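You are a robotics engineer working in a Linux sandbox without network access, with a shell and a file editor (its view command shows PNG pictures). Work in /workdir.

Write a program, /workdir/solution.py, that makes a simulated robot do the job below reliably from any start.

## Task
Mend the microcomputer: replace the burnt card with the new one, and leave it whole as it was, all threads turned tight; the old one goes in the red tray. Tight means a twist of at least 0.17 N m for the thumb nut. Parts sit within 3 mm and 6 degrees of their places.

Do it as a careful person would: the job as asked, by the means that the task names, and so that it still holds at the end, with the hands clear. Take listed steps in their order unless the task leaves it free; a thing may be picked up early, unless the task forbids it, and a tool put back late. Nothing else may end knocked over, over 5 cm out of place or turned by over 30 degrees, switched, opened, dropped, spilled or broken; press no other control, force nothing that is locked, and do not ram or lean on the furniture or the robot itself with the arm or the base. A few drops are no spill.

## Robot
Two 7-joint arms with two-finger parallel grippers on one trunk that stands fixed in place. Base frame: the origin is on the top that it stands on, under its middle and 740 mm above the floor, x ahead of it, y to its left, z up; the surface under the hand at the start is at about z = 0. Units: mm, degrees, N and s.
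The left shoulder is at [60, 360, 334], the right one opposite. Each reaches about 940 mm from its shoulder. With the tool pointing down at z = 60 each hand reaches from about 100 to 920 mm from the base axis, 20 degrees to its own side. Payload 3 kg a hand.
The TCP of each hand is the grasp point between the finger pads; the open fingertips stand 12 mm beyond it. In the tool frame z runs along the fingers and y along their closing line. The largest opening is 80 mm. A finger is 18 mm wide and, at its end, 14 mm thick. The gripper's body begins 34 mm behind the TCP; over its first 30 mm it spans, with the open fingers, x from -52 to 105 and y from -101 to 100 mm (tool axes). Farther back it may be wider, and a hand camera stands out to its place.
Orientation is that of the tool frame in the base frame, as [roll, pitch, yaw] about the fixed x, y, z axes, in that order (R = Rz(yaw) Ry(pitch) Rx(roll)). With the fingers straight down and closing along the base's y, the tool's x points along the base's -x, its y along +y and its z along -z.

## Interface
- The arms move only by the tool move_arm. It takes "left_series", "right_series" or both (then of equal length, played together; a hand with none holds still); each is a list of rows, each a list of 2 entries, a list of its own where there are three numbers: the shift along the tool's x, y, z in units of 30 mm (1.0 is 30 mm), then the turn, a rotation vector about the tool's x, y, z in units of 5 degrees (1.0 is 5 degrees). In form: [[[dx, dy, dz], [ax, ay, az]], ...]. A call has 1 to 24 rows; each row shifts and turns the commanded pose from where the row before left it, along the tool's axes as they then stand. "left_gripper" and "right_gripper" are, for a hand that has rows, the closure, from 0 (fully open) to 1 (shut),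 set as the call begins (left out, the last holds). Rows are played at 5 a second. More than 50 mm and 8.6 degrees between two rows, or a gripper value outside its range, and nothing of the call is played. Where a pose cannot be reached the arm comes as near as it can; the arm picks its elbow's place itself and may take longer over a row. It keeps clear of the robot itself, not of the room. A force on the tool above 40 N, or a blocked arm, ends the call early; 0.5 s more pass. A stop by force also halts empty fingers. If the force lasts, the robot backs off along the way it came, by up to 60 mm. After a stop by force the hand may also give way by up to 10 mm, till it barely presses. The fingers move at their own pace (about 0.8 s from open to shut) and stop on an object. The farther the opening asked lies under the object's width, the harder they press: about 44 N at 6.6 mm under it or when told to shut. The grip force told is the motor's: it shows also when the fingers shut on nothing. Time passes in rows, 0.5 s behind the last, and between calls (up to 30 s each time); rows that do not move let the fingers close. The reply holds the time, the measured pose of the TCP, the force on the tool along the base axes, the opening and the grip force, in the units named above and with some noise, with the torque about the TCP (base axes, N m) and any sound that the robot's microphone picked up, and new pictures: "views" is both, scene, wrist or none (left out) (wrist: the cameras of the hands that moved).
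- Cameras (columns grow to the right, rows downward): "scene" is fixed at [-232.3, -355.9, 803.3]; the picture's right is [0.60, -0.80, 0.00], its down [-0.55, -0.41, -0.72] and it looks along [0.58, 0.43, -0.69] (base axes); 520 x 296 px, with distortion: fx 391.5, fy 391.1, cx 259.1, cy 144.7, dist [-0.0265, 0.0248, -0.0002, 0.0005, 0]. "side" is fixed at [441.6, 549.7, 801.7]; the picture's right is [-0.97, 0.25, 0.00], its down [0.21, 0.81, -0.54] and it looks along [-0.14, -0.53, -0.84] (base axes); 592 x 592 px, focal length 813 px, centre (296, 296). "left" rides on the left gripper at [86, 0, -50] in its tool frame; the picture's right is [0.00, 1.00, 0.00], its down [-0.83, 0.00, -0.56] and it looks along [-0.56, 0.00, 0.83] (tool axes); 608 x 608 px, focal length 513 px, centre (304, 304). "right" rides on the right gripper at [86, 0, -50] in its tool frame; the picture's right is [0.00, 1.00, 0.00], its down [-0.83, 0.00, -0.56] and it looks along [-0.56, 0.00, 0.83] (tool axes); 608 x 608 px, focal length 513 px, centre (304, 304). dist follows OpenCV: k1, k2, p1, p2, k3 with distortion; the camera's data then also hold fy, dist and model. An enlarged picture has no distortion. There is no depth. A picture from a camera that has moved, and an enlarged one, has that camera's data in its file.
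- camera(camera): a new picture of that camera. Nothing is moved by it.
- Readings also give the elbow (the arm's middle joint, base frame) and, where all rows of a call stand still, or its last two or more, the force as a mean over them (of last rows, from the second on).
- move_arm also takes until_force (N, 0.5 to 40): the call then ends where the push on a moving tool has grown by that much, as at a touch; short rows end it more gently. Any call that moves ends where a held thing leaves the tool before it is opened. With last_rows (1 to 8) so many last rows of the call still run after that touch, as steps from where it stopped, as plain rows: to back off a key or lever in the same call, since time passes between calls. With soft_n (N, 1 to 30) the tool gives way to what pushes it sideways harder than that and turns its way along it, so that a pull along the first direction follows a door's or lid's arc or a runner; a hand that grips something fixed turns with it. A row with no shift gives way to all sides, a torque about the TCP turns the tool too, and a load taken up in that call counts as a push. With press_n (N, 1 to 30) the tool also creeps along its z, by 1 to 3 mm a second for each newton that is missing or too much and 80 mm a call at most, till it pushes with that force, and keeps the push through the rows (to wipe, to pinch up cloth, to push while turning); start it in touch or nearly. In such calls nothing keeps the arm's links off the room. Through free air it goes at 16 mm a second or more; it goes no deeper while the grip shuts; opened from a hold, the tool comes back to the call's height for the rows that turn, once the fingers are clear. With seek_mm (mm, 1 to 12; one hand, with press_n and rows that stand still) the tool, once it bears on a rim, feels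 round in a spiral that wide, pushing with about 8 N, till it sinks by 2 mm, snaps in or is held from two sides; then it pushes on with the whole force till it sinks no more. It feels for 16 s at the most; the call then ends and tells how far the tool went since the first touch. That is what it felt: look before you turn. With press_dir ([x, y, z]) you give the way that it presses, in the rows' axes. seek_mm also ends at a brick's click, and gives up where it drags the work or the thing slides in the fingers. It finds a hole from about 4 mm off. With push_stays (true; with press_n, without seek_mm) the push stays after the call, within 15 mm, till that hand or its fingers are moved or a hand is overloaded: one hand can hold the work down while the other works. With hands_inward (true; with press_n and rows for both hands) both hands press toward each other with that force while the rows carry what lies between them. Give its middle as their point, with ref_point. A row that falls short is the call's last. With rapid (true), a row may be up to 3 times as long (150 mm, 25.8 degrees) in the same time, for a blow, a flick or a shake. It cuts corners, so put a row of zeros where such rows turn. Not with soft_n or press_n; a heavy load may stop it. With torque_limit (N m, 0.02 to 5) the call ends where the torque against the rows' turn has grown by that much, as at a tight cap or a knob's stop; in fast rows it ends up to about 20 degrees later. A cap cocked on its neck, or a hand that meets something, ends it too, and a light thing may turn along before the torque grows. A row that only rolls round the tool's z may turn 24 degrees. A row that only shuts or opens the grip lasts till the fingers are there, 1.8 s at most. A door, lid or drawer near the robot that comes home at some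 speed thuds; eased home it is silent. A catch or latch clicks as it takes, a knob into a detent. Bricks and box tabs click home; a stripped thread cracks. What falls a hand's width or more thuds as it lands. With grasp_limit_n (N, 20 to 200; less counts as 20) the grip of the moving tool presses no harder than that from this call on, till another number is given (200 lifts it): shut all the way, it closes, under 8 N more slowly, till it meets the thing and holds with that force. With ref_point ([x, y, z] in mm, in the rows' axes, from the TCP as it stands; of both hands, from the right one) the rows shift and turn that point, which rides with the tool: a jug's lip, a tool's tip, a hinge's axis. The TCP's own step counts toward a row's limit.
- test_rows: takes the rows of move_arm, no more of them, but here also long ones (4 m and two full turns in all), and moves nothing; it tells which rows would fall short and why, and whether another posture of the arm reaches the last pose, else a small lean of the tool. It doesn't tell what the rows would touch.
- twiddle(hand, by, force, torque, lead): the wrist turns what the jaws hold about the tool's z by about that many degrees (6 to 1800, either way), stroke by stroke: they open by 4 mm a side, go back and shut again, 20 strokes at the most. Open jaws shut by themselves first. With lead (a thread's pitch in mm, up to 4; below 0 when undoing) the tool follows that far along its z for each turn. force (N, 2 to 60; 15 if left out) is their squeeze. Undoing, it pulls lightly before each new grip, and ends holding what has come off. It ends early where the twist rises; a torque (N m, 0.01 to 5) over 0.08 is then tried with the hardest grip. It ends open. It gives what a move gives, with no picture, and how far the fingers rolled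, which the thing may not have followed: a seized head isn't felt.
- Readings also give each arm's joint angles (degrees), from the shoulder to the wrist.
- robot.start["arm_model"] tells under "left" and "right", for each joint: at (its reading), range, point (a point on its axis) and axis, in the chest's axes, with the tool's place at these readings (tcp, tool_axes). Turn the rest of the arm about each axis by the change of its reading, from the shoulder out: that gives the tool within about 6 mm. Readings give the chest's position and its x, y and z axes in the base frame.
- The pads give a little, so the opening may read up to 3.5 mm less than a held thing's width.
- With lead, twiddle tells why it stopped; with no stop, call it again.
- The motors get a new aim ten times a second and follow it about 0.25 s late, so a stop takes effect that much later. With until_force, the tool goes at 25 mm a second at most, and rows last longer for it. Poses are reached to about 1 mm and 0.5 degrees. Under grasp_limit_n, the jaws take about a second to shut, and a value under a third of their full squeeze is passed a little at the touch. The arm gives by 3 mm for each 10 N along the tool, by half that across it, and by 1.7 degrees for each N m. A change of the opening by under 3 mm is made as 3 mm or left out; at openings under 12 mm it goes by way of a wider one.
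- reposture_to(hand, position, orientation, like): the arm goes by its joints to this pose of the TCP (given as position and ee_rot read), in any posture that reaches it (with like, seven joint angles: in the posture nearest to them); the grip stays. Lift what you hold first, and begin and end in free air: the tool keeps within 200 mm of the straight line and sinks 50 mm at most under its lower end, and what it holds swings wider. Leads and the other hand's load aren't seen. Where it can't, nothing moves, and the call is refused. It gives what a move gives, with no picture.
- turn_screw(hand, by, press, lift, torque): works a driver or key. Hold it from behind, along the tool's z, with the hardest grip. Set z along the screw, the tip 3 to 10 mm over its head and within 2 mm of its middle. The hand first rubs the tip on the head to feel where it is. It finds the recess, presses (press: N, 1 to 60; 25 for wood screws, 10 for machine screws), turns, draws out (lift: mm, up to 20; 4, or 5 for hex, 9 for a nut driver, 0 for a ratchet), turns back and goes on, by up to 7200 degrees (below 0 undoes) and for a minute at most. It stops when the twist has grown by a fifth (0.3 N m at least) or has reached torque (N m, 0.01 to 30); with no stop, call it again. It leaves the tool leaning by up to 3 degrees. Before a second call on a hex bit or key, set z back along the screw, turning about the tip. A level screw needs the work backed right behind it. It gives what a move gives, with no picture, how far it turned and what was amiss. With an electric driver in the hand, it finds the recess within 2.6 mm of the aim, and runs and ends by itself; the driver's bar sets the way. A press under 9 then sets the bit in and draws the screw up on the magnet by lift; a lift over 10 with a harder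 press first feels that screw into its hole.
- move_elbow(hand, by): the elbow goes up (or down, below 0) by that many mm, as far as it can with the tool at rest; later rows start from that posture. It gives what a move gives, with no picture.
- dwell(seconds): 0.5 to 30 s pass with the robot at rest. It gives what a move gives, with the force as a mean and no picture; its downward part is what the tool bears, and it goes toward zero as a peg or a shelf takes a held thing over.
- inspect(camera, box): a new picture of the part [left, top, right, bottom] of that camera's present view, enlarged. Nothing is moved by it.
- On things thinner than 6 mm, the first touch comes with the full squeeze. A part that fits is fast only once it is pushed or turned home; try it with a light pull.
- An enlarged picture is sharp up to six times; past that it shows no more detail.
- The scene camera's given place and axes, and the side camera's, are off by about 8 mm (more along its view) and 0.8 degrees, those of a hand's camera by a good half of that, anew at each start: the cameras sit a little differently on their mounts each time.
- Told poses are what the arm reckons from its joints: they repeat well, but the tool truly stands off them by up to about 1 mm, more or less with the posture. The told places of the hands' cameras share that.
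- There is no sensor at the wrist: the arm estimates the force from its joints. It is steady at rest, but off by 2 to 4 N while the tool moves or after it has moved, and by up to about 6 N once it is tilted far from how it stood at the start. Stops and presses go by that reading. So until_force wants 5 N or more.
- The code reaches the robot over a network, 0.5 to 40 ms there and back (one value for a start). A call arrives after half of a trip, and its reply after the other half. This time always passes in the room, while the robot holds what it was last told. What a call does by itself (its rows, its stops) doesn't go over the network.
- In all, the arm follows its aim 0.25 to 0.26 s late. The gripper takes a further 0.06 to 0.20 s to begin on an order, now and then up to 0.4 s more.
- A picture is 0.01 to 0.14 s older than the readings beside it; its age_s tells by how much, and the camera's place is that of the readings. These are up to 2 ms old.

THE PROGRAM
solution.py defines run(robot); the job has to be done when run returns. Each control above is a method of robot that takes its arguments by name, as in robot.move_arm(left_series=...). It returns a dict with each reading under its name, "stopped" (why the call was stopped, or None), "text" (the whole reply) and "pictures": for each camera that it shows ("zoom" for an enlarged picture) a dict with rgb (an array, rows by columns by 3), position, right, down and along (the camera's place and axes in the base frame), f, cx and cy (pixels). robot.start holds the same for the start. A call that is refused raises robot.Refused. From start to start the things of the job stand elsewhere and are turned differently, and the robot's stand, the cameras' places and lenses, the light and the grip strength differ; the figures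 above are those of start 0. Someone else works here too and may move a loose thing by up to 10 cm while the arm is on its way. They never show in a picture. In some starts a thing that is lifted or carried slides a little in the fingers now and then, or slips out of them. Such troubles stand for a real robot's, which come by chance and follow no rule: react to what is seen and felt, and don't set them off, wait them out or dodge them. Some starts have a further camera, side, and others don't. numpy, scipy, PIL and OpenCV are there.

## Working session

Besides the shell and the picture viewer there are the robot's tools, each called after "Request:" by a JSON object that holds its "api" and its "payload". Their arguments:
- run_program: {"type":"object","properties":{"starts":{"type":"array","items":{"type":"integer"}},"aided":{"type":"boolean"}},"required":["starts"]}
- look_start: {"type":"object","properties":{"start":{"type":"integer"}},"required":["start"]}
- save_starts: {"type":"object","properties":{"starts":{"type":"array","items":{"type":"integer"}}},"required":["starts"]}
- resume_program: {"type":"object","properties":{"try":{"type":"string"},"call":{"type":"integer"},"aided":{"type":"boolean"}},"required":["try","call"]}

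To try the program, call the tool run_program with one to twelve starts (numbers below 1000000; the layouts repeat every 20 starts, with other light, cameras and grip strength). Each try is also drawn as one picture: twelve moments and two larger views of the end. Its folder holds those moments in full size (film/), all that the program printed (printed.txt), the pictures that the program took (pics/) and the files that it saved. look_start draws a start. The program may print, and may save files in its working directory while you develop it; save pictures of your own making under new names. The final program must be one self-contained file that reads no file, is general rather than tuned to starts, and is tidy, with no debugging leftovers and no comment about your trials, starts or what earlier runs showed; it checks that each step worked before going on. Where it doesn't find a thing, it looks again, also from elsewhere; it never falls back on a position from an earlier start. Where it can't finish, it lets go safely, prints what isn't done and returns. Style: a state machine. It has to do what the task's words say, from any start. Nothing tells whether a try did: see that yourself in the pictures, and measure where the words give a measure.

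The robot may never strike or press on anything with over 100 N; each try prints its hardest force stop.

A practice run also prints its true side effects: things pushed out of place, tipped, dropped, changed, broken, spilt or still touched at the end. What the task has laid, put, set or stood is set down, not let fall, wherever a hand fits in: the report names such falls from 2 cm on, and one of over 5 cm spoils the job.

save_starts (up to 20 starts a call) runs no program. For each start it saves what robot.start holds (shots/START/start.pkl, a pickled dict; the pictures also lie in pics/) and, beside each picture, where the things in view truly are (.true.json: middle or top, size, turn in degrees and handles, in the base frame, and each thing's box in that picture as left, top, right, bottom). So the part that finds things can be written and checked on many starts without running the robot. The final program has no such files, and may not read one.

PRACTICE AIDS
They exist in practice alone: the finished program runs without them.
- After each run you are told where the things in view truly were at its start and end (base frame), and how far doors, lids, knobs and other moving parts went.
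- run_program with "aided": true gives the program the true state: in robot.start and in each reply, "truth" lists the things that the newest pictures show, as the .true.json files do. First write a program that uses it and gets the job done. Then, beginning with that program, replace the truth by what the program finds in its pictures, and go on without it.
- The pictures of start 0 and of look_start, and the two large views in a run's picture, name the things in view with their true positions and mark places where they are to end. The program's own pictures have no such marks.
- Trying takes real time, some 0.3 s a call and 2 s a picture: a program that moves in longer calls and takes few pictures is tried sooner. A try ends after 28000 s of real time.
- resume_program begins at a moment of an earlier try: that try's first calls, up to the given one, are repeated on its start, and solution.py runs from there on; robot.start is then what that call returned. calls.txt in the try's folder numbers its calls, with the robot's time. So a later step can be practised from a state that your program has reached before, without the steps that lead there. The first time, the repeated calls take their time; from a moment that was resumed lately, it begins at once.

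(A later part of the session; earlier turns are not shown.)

```bash
cd /workdir/dev; cat parts; cat job.py
```

```text
vis.py lidvis.py arm.py things.py room.py job.py


STAND, STANDING_TOP = block((-42, 42), (-24, 24), (-32, -32)), 76.0
STAND_PILLARS = [(0, 0, 44, 22, -66), (-36.5, 0, 3.5, 5, -32), (36.5, 0, 3.5, 5, -32)]
PITCH, THREAD = 1.0, 6.3
LOW_TILTS, PIVOT_TILTS = (-20, 50), (-49, 68)
PRESS_OPENING, GIVE = 12.0, 0.3


class Job:
    """The state machine and what it knows of the bench."""
    PATIENCE = 12

    def __init__(self, robot):
        self.robot = robot
        self.left, self.right = Arm(robot, 'left'), Arm(robot, 'right')
        self.arm, self.room, self.stand, self.slot, self.presses = self.left, None, None, None, 0
        self.misses, self.doubts, self.looked_from = [], [], []
        self.cage, self.lid, self.tray = Cage('cage'), Lid('lid'), Tray('red tray')
        self.old, self.new = BurntCard('burnt card', self.cage), Card('new card', self.cage)
        self.nuts = right, left = Nut('right nut', -1), Nut('left nut', 1)
        self.old.twin, self.new.twin, right.twin, left.twin = self.new, self.old, left, right
        # A nut is turned by the arm from the other side, whose wrist has room to roll there.
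        self.usual = {right: self.left, left: self.right, self.lid: self.left, self.old: self.left, self.new: self.right}
        self.states = {
            'survey the bench': (self.survey,),
            'undo the right nut': (self.undo, right),
            'put the right nut aside': (self.park, right),
            'undo the left nut': (self.undo, left),
            'put the left nut aside': (self.park, left),
            'put the lid aside': (self.park, self.lid),
            'pull the burnt card': (self.pull,),
            'lay the burnt card in the tray': (self.scrap,),
            'put the new card in its slot': (self.insert,),
            'press the new card home': (self.seat,),
            'put the lid on': (self.close,),
            'set the right nut on its stud': (self.set_nut, right),
            'tighten the right nut': (self.tighten, right),
            'set the left nut on its stud': (self.set_nut, left),
            'tighten the left nut': (self.tighten, left),
            'take the hands away': (self.withdraw,),
        }

    def run(self, state='survey the bench'):
        """Each state checks its own result. It returns a state to go back to, or None to go on; trouble repeats it."""
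        names, entries = list(self.states), Counter()
        while state:
            entries[state] += 1
            if entries[state] > self.PATIENCE:
                return self.give_up(names[names.index(state):])
            action, *things = self.states[state]
            mark(self, state)  #dev
            try:
                state = action(*things) or (names + [None])[names.index(state) + 1]
            except (Trouble, self.robot.Refused) as trouble:
                print(f'{state}: {trouble}')
                note('TROUBLE', state, trouble)  #dev
                self.back_off()
        print('The microcomputer is mended.')

    def trying(self):
        return suppress(Trouble, self.robot.Refused)

    def back_off(self):
        """Gets the hand free after trouble, and the arm into a good posture."""
        arm = self.arm
        with self.trying():
            if not arm.load and 8 < arm.width < 45:
                arm.open(arm.width + 10)
            if arm.z < 170:
                self.lift() if arm.load else arm.feel(raised(arm.T, 45), 12, 5)
        with self.trying():
            if arm.twisted and self.room:
                arm.raise_elbow()
                for goal in (raised(arm.T, 320 - arm.z), self.over_cage(arm, 320)):
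                    if arm.z < 290:
                        arm.play(arm.rows(arm.path((arm.T, goal), 20), 20), until_force=9)
                if arm.z > 240:
                    arm.swing(self.over_cage(arm, 320))

    def give_up(self, undone):
        arm = self.arm
        with self.trying():
            if arm.load:
                self.put_down()
        with self.trying():
            if arm.load:
                arm.feel(raised(arm.T, -arm.z), 6, 4)
        with self.trying():
            if arm.load:
                self.release()
        with self.trying():
            self.withdraw()
        print('Not done:', '; '.join(undone))

    # Moving about

    def over_cage(self, arm, z, y=0.0):
        """A tool pose above the cage, with the camera on the arm's own side."""
        return self.cage.last @ hand_pose(0, y, z - LID_TOP, 90 * arm.sense)

    def route(self, stops, step):
        """A path from the hand through some poses, raised over whatever stands under it, with its cost."""
        arm = self.arm
        path = np.vstack([arm.T[None]] + [arm.path(ends, step, 3)[1:] for ends in zip([arm.T] + stops, stops)])
        safe = self.room.safe_heights(path, arm.cloud)
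        safe = safe + 10 if arm.load else np.maximum(safe, 150)
        safe = np.minimum(np.maximum.accumulate(safe), np.maximum.accumulate(safe[::-1])[::-1])
        path[:, 2, 3] = np.maximum(path[:, 2, 3], maximum_filter1d(safe, 7, mode='nearest'))
        strain = np.minimum(arm.strain(path), 100)
        return safe.max() + 6 * (strain.max() + strain.mean()) + len(path) / 2, path

    def travel(self, goal, **options):
        """Brings the working hand to a pose: up, across and down. Where room is tight, it turns at a point off the line."""
        arm = self.arm
        step = 25 if arm.load else 35
        routes = [self.route([goal], step)]
        if routes[0][0] > 280:
            points = [point for radius in (70, 140) for point in arc((arm.T + goal)[:3, 3] / 2, radius, count=8).points]
            routes += [self.route([pose(point, arm.T[:3, :3]), pose(point, goal[:3, :3]), goal], step) for point in points]
        note('    routes', np.round([cost for cost, _ in routes])) if len(routes) > 1 else None  #dev
        path = min(routes, key=first)[1]
        arm.rise(path[0, 2, 3], step)
        arm.go_along(path[::3], step, **options)
        arm.raise_elbow()
        if arm.z > goal[2, 3] + 2:
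            arm.descend(goal) if arm.load else arm.go(goal, 20)

    def other(self, arm):
        return self.right if arm is self.left else self.left

    def use(self, arm):
        """Makes this the working arm."""
        if arm is not self.arm:
            self.withdraw()
            self.arm = arm
            arm.swing(arm.round_shoulder(0, 380))
            arm.swing(self.over_cage(arm, 360))
        if arm.mount is None:
            self.calibrate()
        return arm

    def withdraw(self):
        if self.room:
            self.travel(self.over_cage(self.arm, 360))
        self.arm.stand_by()

    # Looking

    def found(self, thing, T):
        """Notes where a thing is, and with it whatever it stands in or carries."""
        thing.T = thing.last = upright(*T[:3, 3], yaw_of(T)) if tilt_of(T) < thing.level else T
        self.room.place(thing.name, carry(T, thing.cloud))
        compare(thing)  #dev
        if thing is self.new and tilt_of(T) < 10 and abs(T[2, 3] - STANDING_TOP) < 8:
            self.stand = upright(*T[:2, 3], STANDING_TOP, yaw_of(T))
            self.room.place('stand', carry(self.stand, STAND))
        if thing is self.cage and self.cage.closed:
            self.found(self.lid, T)
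            for nut in self.nuts:
                if nut.height is not None:
                    self.on_stud(nut, nut.height)

    def stud(self, nut, height):
        """The pose of a nut on its stud, this high above its seat."""
        return self.cage.T @ pose((0, nut.side * STUD_Y, nut.LENGTH + height))

    def on_stud(self, nut, height):
        nut.height = height
        self.found(nut, self.stud(nut, height))

    def spot_cage(self, views):
        """Finds the closed cage roughly, in pictures by a camera that is not calibrated yet."""
        guesses = [guess for view in views for guess in self.lid.guesses([view], None, SEEMING_HEIGHTS)]
        if not guesses:
            raise Trouble('the microcomputer cannot be found')
        T = max(guesses, key=first)[1]
        self.cage.last = upright(*T[:2, 3], LID_TOP, yaw_of(T))

    def calibrate(self):
        """Finds where the working hand's camera truly sits, from three views of the closed lid."""
        arm, views = self.arm, []
        arm.go(self.over_cage(arm, 300))
        self.spot_cage([arm.look()])
        arm.go(self.over_cage(arm, 220))
        middle = arm.heading(arm.T)
        for yaw in (middle - 90 * arm.sense, middle + 90 * arm.sense, middle):
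            arm.roll_to(yaw)
            views.append(arm.look())
        result = calibrate(views, self.cage.last)
        if result is None:
            raise Trouble('the lid is not seen clearly')
        arm.mount, self.cage.T = result
        self.cage.last = self.cage.T
        note('    mount', show(arm.mount))  #dev

    def confirm(self, thing):
        """Checks that a thing is still where it was, and measures it anew. Returns the picture.

        A thing that was doubted in a place and then found there again is merely hidden from here.
        """
        view, before = self.arm.look(), thing.T
        merit, T = thing.measure(view)
        if merit < 0.5:
            if any(distance(before, doubt) < 3 for doubt in self.doubts):
                return view
            self.doubts.append(before)
            thing.lose()
            raise Trouble(f'the {thing.name} is not where it was')
        self.found(thing, T)
        if distance(T, before) > 10:
            raise Trouble(f'the {thing.name} has moved')
        return view

    def see_cage(self, arm, z, y=0.0):
        """Measures the cage, which stands loose, with the arm that is to work on it."""
        self.locate(self.cage)
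        self.travel(self.over_cage(self.use(arm), z, y))
        return self.confirm(self.cage)

    def regard(self):
        """Measures how the load lies in the fingers."""
        arm, thing = self.arm, self.arm.load
        share, hold = thing.fit_in_hand(arm.look(at_load=True), arm.T, arm.hold)
        if share > 0.5:
            arm.hold = hold
        note('    hold', show(arm.hold), 'lean %.1f share %.2f' % (lean_of(arm.hold), share)); compare(thing, arm.T @ arm.hold)  #dev

    def views_of(self, place, height):
        """Pictures of a place from two sides, by an arm that can take them; none if neither can."""
        wanted = np.array([upright(*place, yaw) @ pose(R=turn('y', tilt)) @ hand_pose(64 - 0.45 * height, 0, height)
                           for yaw in range(0, 360, 20) for tilt in (0, -15, 20, 40)])
        for arm in [self.arm] if self.arm.load else [self.arm, self.other(self.arm)]:
            tools = wanted.copy()
            tools[:, 2, 3] = np.maximum(tools[:, 2, 3], self.room.safe_heights(tools, arm.cloud))
            eyes = carry_each(tools, EYE[None])[:, 0]
            sights = (eyes - place) / np.linalg.norm(eyes - place, axis=1)[:, None]
            hidden = self.room.gap(np.linspace(place, eyes, 16, axis=1)[:, 2:], 4) < 0
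            costs = (arm.strain(tools) + (tools - wanted)[:, 2, 3] / 8 + 12 * hidden + 5 * np.arccos(-tools[:, 2, 2].clip(-1, 1))
                     + np.abs(arm.heading(tools) - arm.heading(arm.T)) / 90
                     + 2 * sum(np.linalg.norm(eyes - eye, axis=1) < 40 for eye in self.looked_from))
            chosen = []
            for k in np.argsort(costs)[:np.sum(costs < 22)]:
                if np.all(sights[chosen] @ sights[k] < 0.9) and arm.reaches(tools[k]):
                    chosen.append(k)
                if len(chosen) == 2:
                    self.use(arm)
                    self.looked_from += list(eyes[chosen])
                    return [self.travel(T, opening=None if arm.load else 80) or arm.look() for T in tools[chosen]]
        return []

    def places_to_examine(self, thing):
        """Under its last place; then wherever something like it shows, over wider and wider rings about that."""
        near, tried = thing.middle, []
        yield np.r_[near[:2], min(near[2], self.room.height(near[None], 12) + 15)]
        for radius, count in ((0, 1), (170, 6), (340, 10)):
            places = arc(near * (1, 1, 0), radius, count=count).points
            for place in places[self.room.height(places[:, None], 0) < Room.WALL]:
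                for score, T in thing.candidates(self.views_of(place, 290))[:4]:
                    spot = carry(T, thing.centre)
                    if np.linalg.norm(spot - place) < 220 and all(np.linalg.norm(spot - other) > 25 for other in tried):
                        tried.append(spot)
                        yield spot

    def locate(self, thing):
        """Seeks a thing that is lost. A nut may turn out to have fallen on its stud."""
        if thing.T is not None or thing is self.arm.load:
            return
        self.looked_from, best = [], (0, None)
        for count, place in enumerate(self.places_to_examine(thing)):
            best = max(best, thing.identify(self.views_of(place, 150), place), key=first)
            note('    examine', thing.name, place, round(best[0], 2), show(best[1]))  #dev
            if best[0] > max(1.13 - 0.03 * count, 1):
                break
        if best[0] < 0.95:
            raise Trouble(f'the {thing.name} cannot be found')
        self.found(thing, best[1])
        if thing in self.nuts and thing.bottom > LID_TOP - 5 and tilt_of(thing.T) < 20:
            self.see_cage(self.arm, 200)
            offset = carry(inv(self.stud(thing, 0)), thing.T[:3, 3])
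            if np.hypot(*offset[:2]) < 4 and offset[2] < THREAD + 3:
                self.on_stud(thing, offset[2])

    # Taking and putting

    def able(self, thing, arm, hold):
        """True if this arm can bring a thing to its place, holding it this way round."""
        if thing in (self.lid, self.new):
            goal = self.cage.last if thing is self.lid else self.cage.slot(self.slot)
            yaw = arm.heading(goal @ inv(hold))
            return np.isfinite(arm.strain(hand_pose(*goal[:3, 3], yaw)))
        return arm is self.usual[thing]

    def hindrance(self, thing, arm, hold):
        """0 for a hold in which a thing can go to its place; else a cost for the changes of grip it needs."""
        lean, across = lean_of(hold), abs(hold[1, 2])
        beyond = max(thing.leans[0] - lean, lean - thing.leans[1], 0)
        turning = 30 + beyond / 3 + 30 * (thing is self.new and not self.can_pivot(thing, arm, hold))
        awry = 90 * across * (across > 0.3) + 100 * thing.is_pinched(hold)
        return 30 * (not self.able(thing, arm, hold)) + turning * (beyond > 0) + awry

    def can_pivot(self, thing, arm, hold):
        by_tab = thing is self.new and not thing.is_pinched(hold)
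        return by_tab and self.able(thing, arm, hold) and PIVOT_TILTS[0] + 6 < lean_of(hold) < PIVOT_TILTS[1] - 6

    def tightness(self, thing, tools, opening):
        """Of some tool poses at a thing, those that the hand fits in, each with a cost for how little room the fingers have."""
< truncated lines 309-523 >
..., arm.hold) else self.other(arm)
        tool = self.resting(tilt)
        self.touch_bench(tool, carry(tool @ arm.hold, thing.cloud), (taker, again), (arm, again), (arm, raised(tool, 4)))
        self.release(steady=abs(wanted - tilt) < 5 and tilt_of(arm.T @ arm.hold) < 15)
        if thing.T is not None:
            self.confirm(thing)

    def pivot(self):
        """Trails the card's lower edge over the bench while the hand sinks and rights itself, so that the card swings into line."""
        arm, card, lean = self.arm, self.arm.load, lean_of(self.arm.hold)
        way, hinge = np.sign(lean), pose(carry(arm.hold, (0, 0, -5)))
        tilt = np.clip(lean + 15 * way, *PIVOT_TILTS)
        start, slant = self.resting(tilt), min(abs(tilt), 36)
        x, y, height = (start @ hinge)[:3, 3]
        length = height / np.cos(np.radians(tilt - lean))
        sink = height - length * np.cos(np.radians(slant))
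        end = hand_pose(x + 5 * way * sink, y, height - sink, 0, way * slant) @ inv(hinge)
        self.touch_bench(start, carry_each([start @ arm.hold, end @ arm.hold], card.cloud).reshape(-1, 3), (arm, end))
        bench = arm.T @ inv(start)
        arm.play([STILL], 0, grasp_limit_n=20)
        arm.feel(bench @ end, 25, 2.5)
        slant = np.degrees(np.arccos(min((inv(bench) @ arm.T @ hinge)[2, 3] / length, 1)))
        arm.hold = hinge @ pose(R=turn('y', lean - way * (180 - tilt_of(arm.T) - slant))) @ inv(hinge) @ arm.hold
        arm.shut(card)
        arm.go(raised(arm.T, 30), 5)
        self.regard()

    def fetch(self, thing):
        """Gets a thing into a hand that can bring it to its place; if need be, by way of the bench."""
        for _ in range(6):
            if self.arm.load is not thing:
                self.take(thing)
            arm = self.arm
            if not self.hindrance(thing, arm, arm.hold):
                return arm
            if self.can_pivot(thing, arm, arm.hold):
                self.pivot()
            else:
                self.put_down()
        raise Trouble(f'the {thing.name} cannot be got into a good grip')

    def aim(self, thing):
        """Measures the load once more, over its place."""
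        self.regard()
        if self.hindrance(thing, self.arm, self.arm.hold):
            raise Trouble(f'the {thing.name} has turned in the fingers')

    # The states

    def survey(self):
        arm, views = self.left, []
        for either in (self.left, self.right):
            either.rise(400)
            either.go(either.round_shoulder(0, 380))
        self.right.stand_by()
        for x, y, tilt in ((385, 570, 34), (385, 450, 34), (350, 60, 15), (270, 160, 34), (270, -110, 34)):
            arm.swing(hand_pose(x, y, 430, 0, tilt))
            views.append(arm.look())
        self.spot_cage(views)
        arm.swing(self.over_cage(arm, 360))
        self.calibrate()
        for view in views:
            view.T = view.told @ arm.mount
        self.room = Room(views, [self.left.shoulder, self.right.shoulder], self.cage.T[:2, 3])
        self.found(self.cage, self.cage.T)
        for thing, z in ((self.tray, 0), (self.new, STANDING_TOP)):
            guesses = [(score - tilt_of(T) / 300 - distance(T, self.cage.T) / 1500, T) for k in range(len(views))
                       for score, T in thing.guesses(views[k:] + views[:k], None, [z + thing.centre[2]])]
            score, T = max(guesses, key=first, default=(0, None))
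            note('    survey', thing.name, round(score, 2), show(T))  #dev
            if score > 0.3:
                self.found(thing, upright(*carry(T, thing.centre)[:2], z, yaw_of(T)))
            thing.lose(thing.T if score > 0.3 else self.cage.T)

    def grip_on_stud(self, nut, yaw):
        """Takes a fresh grip on a nut that sits on its stud, at this yaw of the wrist."""
        arm = self.arm
        arm.roll_to(yaw, opening=nut.opening - 3)
        grip = nut.grip(nut.T, hand_pose(0, 0, 0, yaw)[:3, :3])
        if arm.z > grip[2, 3] + 10:
            arm.go(raised(grip, 20), 10)
            touched = arm.feel(grip, 8, 4)
        else:
            touched = arm.go(grip)
        if touched or not arm.shut(nut):
            nut.lose()
            raise Trouble(f'the fingers missed the {nut.name}')

    def undo(self, nut):
        if nut.height is None:
            return
        arm = self.usual[nut]
        self.see_cage(arm, 165, nut.side * STUD_Y)
        low, high = arm.roll_range(nut.middle)
        for _ in range(14):
            self.grip_on_stud(nut, low)
            if arm.roll_to(high):
                raise Trouble(f'the {nut.name} does not turn')
            self.on_stud(nut, min(nut.height + PITCH * (high - low) / 360, THREAD))
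            before = arm.z
            if nut.height > THREAD / 2 and not arm.feel(raised(arm.T, 6), 5, 1):
                nut.T, nut.height = raised(nut.T, arm.z - before), None
                self.hold(nut)
                return self.lift()
            arm.open(nut.opening - 3)
        raise Trouble(f'the {nut.name} does not come off')

    def park(self, thing):
        """Puts a thing down, upright and with room about it. One that has fallen like that may stay."""
        if self.arm.load is not thing:
            self.locate(thing)
            if thing in self.nuts and thing.height is not None:
                return f'undo the {thing.name}'
            self.room.remove(thing.name)
            clear = self.room.height(carry(thing.T, thing.cloud), 8) < 1
            arm, grip, _ = self.plan_grip(thing)
            if clear and arm and tilt_of(thing.T) < thing.level and not self.hindrance(thing, arm, inv(grip) @ thing.T):
                return None
            self.take(thing)
        self.put_down()
        return f'put the {thing.name} aside'

    def plan_lay(self, arm, hold):
        """The cost and tool pose for holding the burnt card as flat as the room allows, its low edge in the tray."""
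        tools = np.array([self.tray.T @ hand_pose(0, 0, 0, yaw, tilt) for tilt in range(-25, 56, 5) for yaw in range(0, 360, 10)])
        cards, costs = tools @ hold, []
        for tool, card in zip(tools, cards):
            down = -card[:2, 2] / (np.linalg.norm(card[:2, 2]) + 1e-6)
            tool[:2, 3] += self.tray.T[:2, 3] - carry(card, (0, 0, -70))[:2] + 35 * down
            tool[2, 3] += Tray.FLOOR - carry(tool @ hold, self.old.cloud)[:, 2].min()
            steep = np.degrees(np.arccos(min(abs(card[2, 1]), 1)))
            costs.append(max(steep, 30) + 100 * (steep > 68) + 0.2 * abs(wrap(yaw_of(tool) - yaw_of(self.tray.T), 90)))
        costs = costs + arm.strain(tools) + self.room.crowding(tools, self.old.opening) + [25 * self.missed(T, 25, 20) for T in tools]
        return next(((costs[k], tools[k]) for k in np.argsort(costs) if costs[k] < 125 and arm.reaches(tools[k])), (np.inf, None))

    def pull(self):
        card = self.old
        if self.slot is not None and (card.T is None or self.arm.load):
            return
        self.use(self.left)
        self.locate(self.tray)
        view = self.see_cage(self.left, 165)
        yellow = painted([view], np.array([self.cage.slot(y) for y in Cage.SLOTS]), Card.paint[:1])
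        note('    slots', yellow)  #dev
        if yellow.max() < 0.15:
            raise Trouble('none of the cards is like the new one')
        self.slot = Cage.SLOTS[yellow.argmax()]
        self.cage.filled = [y for y in Cage.SLOTS if y != self.slot]
        self.found(card, self.cage.slot(self.slot))
        grips = [self.slot_grip(card, self.left, tilt) for tilt in (0, -15, 25)]
        costs = [self.plan_lay(self.left, inv(grip) @ card.T)[0] for grip in grips]
        note('    lays', np.array(costs))  #dev
        self.grasp_in_slot(card, grips[np.argmin(np.add(costs, (0, 12, 12)))])
        self.lift(pull=20)

    def slot_grip(self, card, arm, tilt):
        like = card.T @ hand_pose(0, 0, 0, 90 * arm.sense, tilt)
        return min(card.grips(card.T), key=lambda T: angle_between(T, like))

    def grasp_in_slot(self, card, grip):
        self.arm.go(drawn_back(grip, 45), opening=card.opening)
        self.grasp(card, grip)

    def scrap(self):
        card, tray = self.old, self.tray
        self.locate(tray)
        if self.arm.load is not card:
            self.locate(card)
            offset = carry(inv(tray.T) @ card.T, (0, 0, -35))
            if np.abs(offset[:2]).max() < 30 and offset[2] < 22:
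                return None
            self.take(card)
        goal = self.plan_lay(self.arm, self.arm.hold)[1]
        note('    lay', show(goal))  #dev
        if goal is None:
            self.put_down()
            raise Trouble('the tray cannot be reached in this grip')
        self.travel(raised(goal, 45))
        before = tray.T
        self.confirm(tray)
        self.misses.append(goal)
        self.lower(pose(tray.T[:3, 3] - before[:3, 3]) @ goal)
        self.release(steady=False)
        return 'lay the burnt card in the tray'

    def in_slot(self, T):
        """True if a card at this pose stands in the slot's guides."""
        offset = inv(self.cage.slot(self.slot)) @ T
        return np.all(np.abs(offset[:3, 3]) < (3, 5, 6)) and angle_between(offset, pose()) < 6

    def insert(self):
        card = self.new
        if not self.arm.load:
            self.use(self.right)
            self.locate(card)
        self.locate(self.cage)
        if not self.arm.load and self.in_slot(card.T):
            return
        arm = self.fetch(card)
        self.travel(raised(self.cage.slot(self.slot), 90) @ inv(arm.hold))
        self.confirm(self.cage)
        arm.descend(raised(self.cage.slot(self.slot), 50) @ inv(arm.hold))
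        self.aim(card)
        self.confirm(self.cage)
        goal = self.cage.slot(self.slot) @ inv(arm.hold)
        arm.settle(raised(goal, 42))
        arm.feel(raised(goal, -3), 8, 2)
        if arm.z > goal[2, 3] + 5:
            raise Trouble('the new card does not go into its slot')

    def seat(self):
        """The card is home when it has snapped in, or stands as low as the others after being pressed twice."""
        card = self.new
        self.locate(self.cage)
        self.locate(card)
        if not self.in_slot(self.arm.T @ self.arm.hold if self.arm.load else card.T):
            return 'put the new card in its slot'
        if not self.arm.load:
            self.see_cage(self.right, 165)
            self.found(card, self.cage.slot(self.slot))
            self.grasp_in_slot(card, self.slot_grip(card, self.right, 0))
        arm = self.arm
        arm.play([STILL] * 10, press_n=28, press_dir=(-arm.T[2, :3]).tolist())
        snapped, self.presses = 'snap' in arm.reply['text'], self.presses + 1
        arm.play(arm.rows([arm.T, raised(arm.T, GIVE * max(arm.force[2], 0))], 3))
        self.release()
        view = self.see_cage(arm, 165)
        T, share = fit([view], Model(card.solids[:1]), self.cage.slot(self.slot), (2, 0.3, 3, 0, 2, 0), (12, 6, 3, 2))
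        note('    seated', snapped, show(inv(self.cage.slot(self.slot)) @ T), share); compare(card, T)  #dev
        if not snapped and (self.presses < 2 or T[2, 3] > self.cage.slot(self.slot)[2, 3] + 1.5):
            raise Trouble('the new card has not snapped in')
        self.cage.filled = Cage.SLOTS

    def lid_is_on(self):
        return distance(self.lid.T, self.cage.last) < 3.5 and angle_between(self.lid.T, self.cage.last) < 2

    def close(self):
        lid = self.lid
        if self.arm.load is not lid:
            self.locate(lid)
            if self.lid_is_on():
                self.cage.closed = True
                return self.found(self.cage, upright(*lid.T[:2, 3], LID_TOP, yaw_of(lid.T)))
            if lid.bottom < LID_TOP / 2:
                self.see_cage(self.plan_grip(lid)[0] or self.arm, 165)
        arm = self.fetch(lid)
        self.travel(raised(self.cage.last, 30) @ inv(arm.hold))
        self.aim(lid)
        goal = self.cage.last @ inv(arm.hold)
        arm.settle(raised(goal, 16))
        if not arm.ease_on(raised(goal, -6), 7, 1.5, within=8):
            self.put_down()
            raise Trouble('the lid does not go over the studs')
        self.release()
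        self.confirm(lid)
        return 'put the lid on'

    def nut_over_stud(self, nut, height):
        """The tool pose that holds a nut upright, with its foot over the stud, this high above its seat."""
        arm = self.arm
        tool = self.over_cage(arm, 0) @ pose(R=turn('y', lean_of(arm.hold)))
        foot = (0, 0, -nut.LENGTH)
        return pose(carry(self.stud(nut, height), foot) - carry(tool @ arm.hold, foot)) @ tool

    def set_nut(self, nut):
        self.locate(self.cage)
        self.locate(nut)
        if nut.height is not None:
            return
        arm = self.fetch(nut)
        self.travel(self.nut_over_stud(nut, 30))
        self.confirm(self.cage)
        self.aim(nut)
        seat = self.nut_over_stud(nut, 0)
        arm.settle(raised(seat, 14))
        if not arm.ease_on(raised(seat, 2), 5, 1, within=THREAD):
            raise Trouble(f'the {nut.name} does not go over its stud')
        self.release()
        self.on_stud(nut, THREAD)

    def gauge(self, nut):
        """Measures how far a nut on its stud stands above its seat."""
        T, share = fit([self.arm.look()], nut.model_at(nut.T), nut.T, (0.7, 0.7, 2, 0, 0, 0), (12, 6, 3, 2))
        note('    height', show(T), round(share, 2)); compare(nut, T)  #dev
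        if share > 0.5:
            self.on_stud(nut, nut.height + T[2, 3] - nut.T[2, 3])

    def tighten(self, nut):
        """Runs the nut down in long strokes, pressing till the thread has caught, and then pulls it tight."""
        again = f'set the {nut.name} on its stud'
        if nut.height is None:
            return again
        arm = self.usual[nut]
        self.see_cage(arm, 165, nut.side * STUD_Y)
        low, high = arm.roll_range(nut.middle)
        stalls = 0
        for _ in range(20):
            self.grip_on_stud(nut, high)
            press = {'press_n': 5} if nut.height > THREAD - 1.2 else {}
            stopped = arm.roll_to(low, torque_limit=0.3, **press)
            self.on_stud(nut, nut.height - PITCH * (high - arm.heading(arm.T)) / 360)
            arm.open(nut.opening - 3)
            self.gauge(nut)
            stalls = stalls + 1 if stopped or nut.height > THREAD - 1.2 else 0
            if stalls > 4 or (stopped and nut.height < 1.5):
                break
        if nut.height > 1.5:
            self.undo(nut)
            return again
        self.grip_on_stud(nut, (low + high) / 2)
        for _ in range(2):
            arm.read(self.robot.twiddle(hand=arm.hand, by=720, force=nut.squeeze, torque=0.3, lead=PITCH))
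            if 'rose to the torque' not in arm.reply['text']:
                raise Trouble(f'the {nut.name} is not tight yet')
        self.see_cage(arm, 165, nut.side * STUD_Y)
        return None


def run(robot):
    robot = Counted(robot)  #dev
    return develop(robot, Job)  #dev
    Job(robot).run()
```

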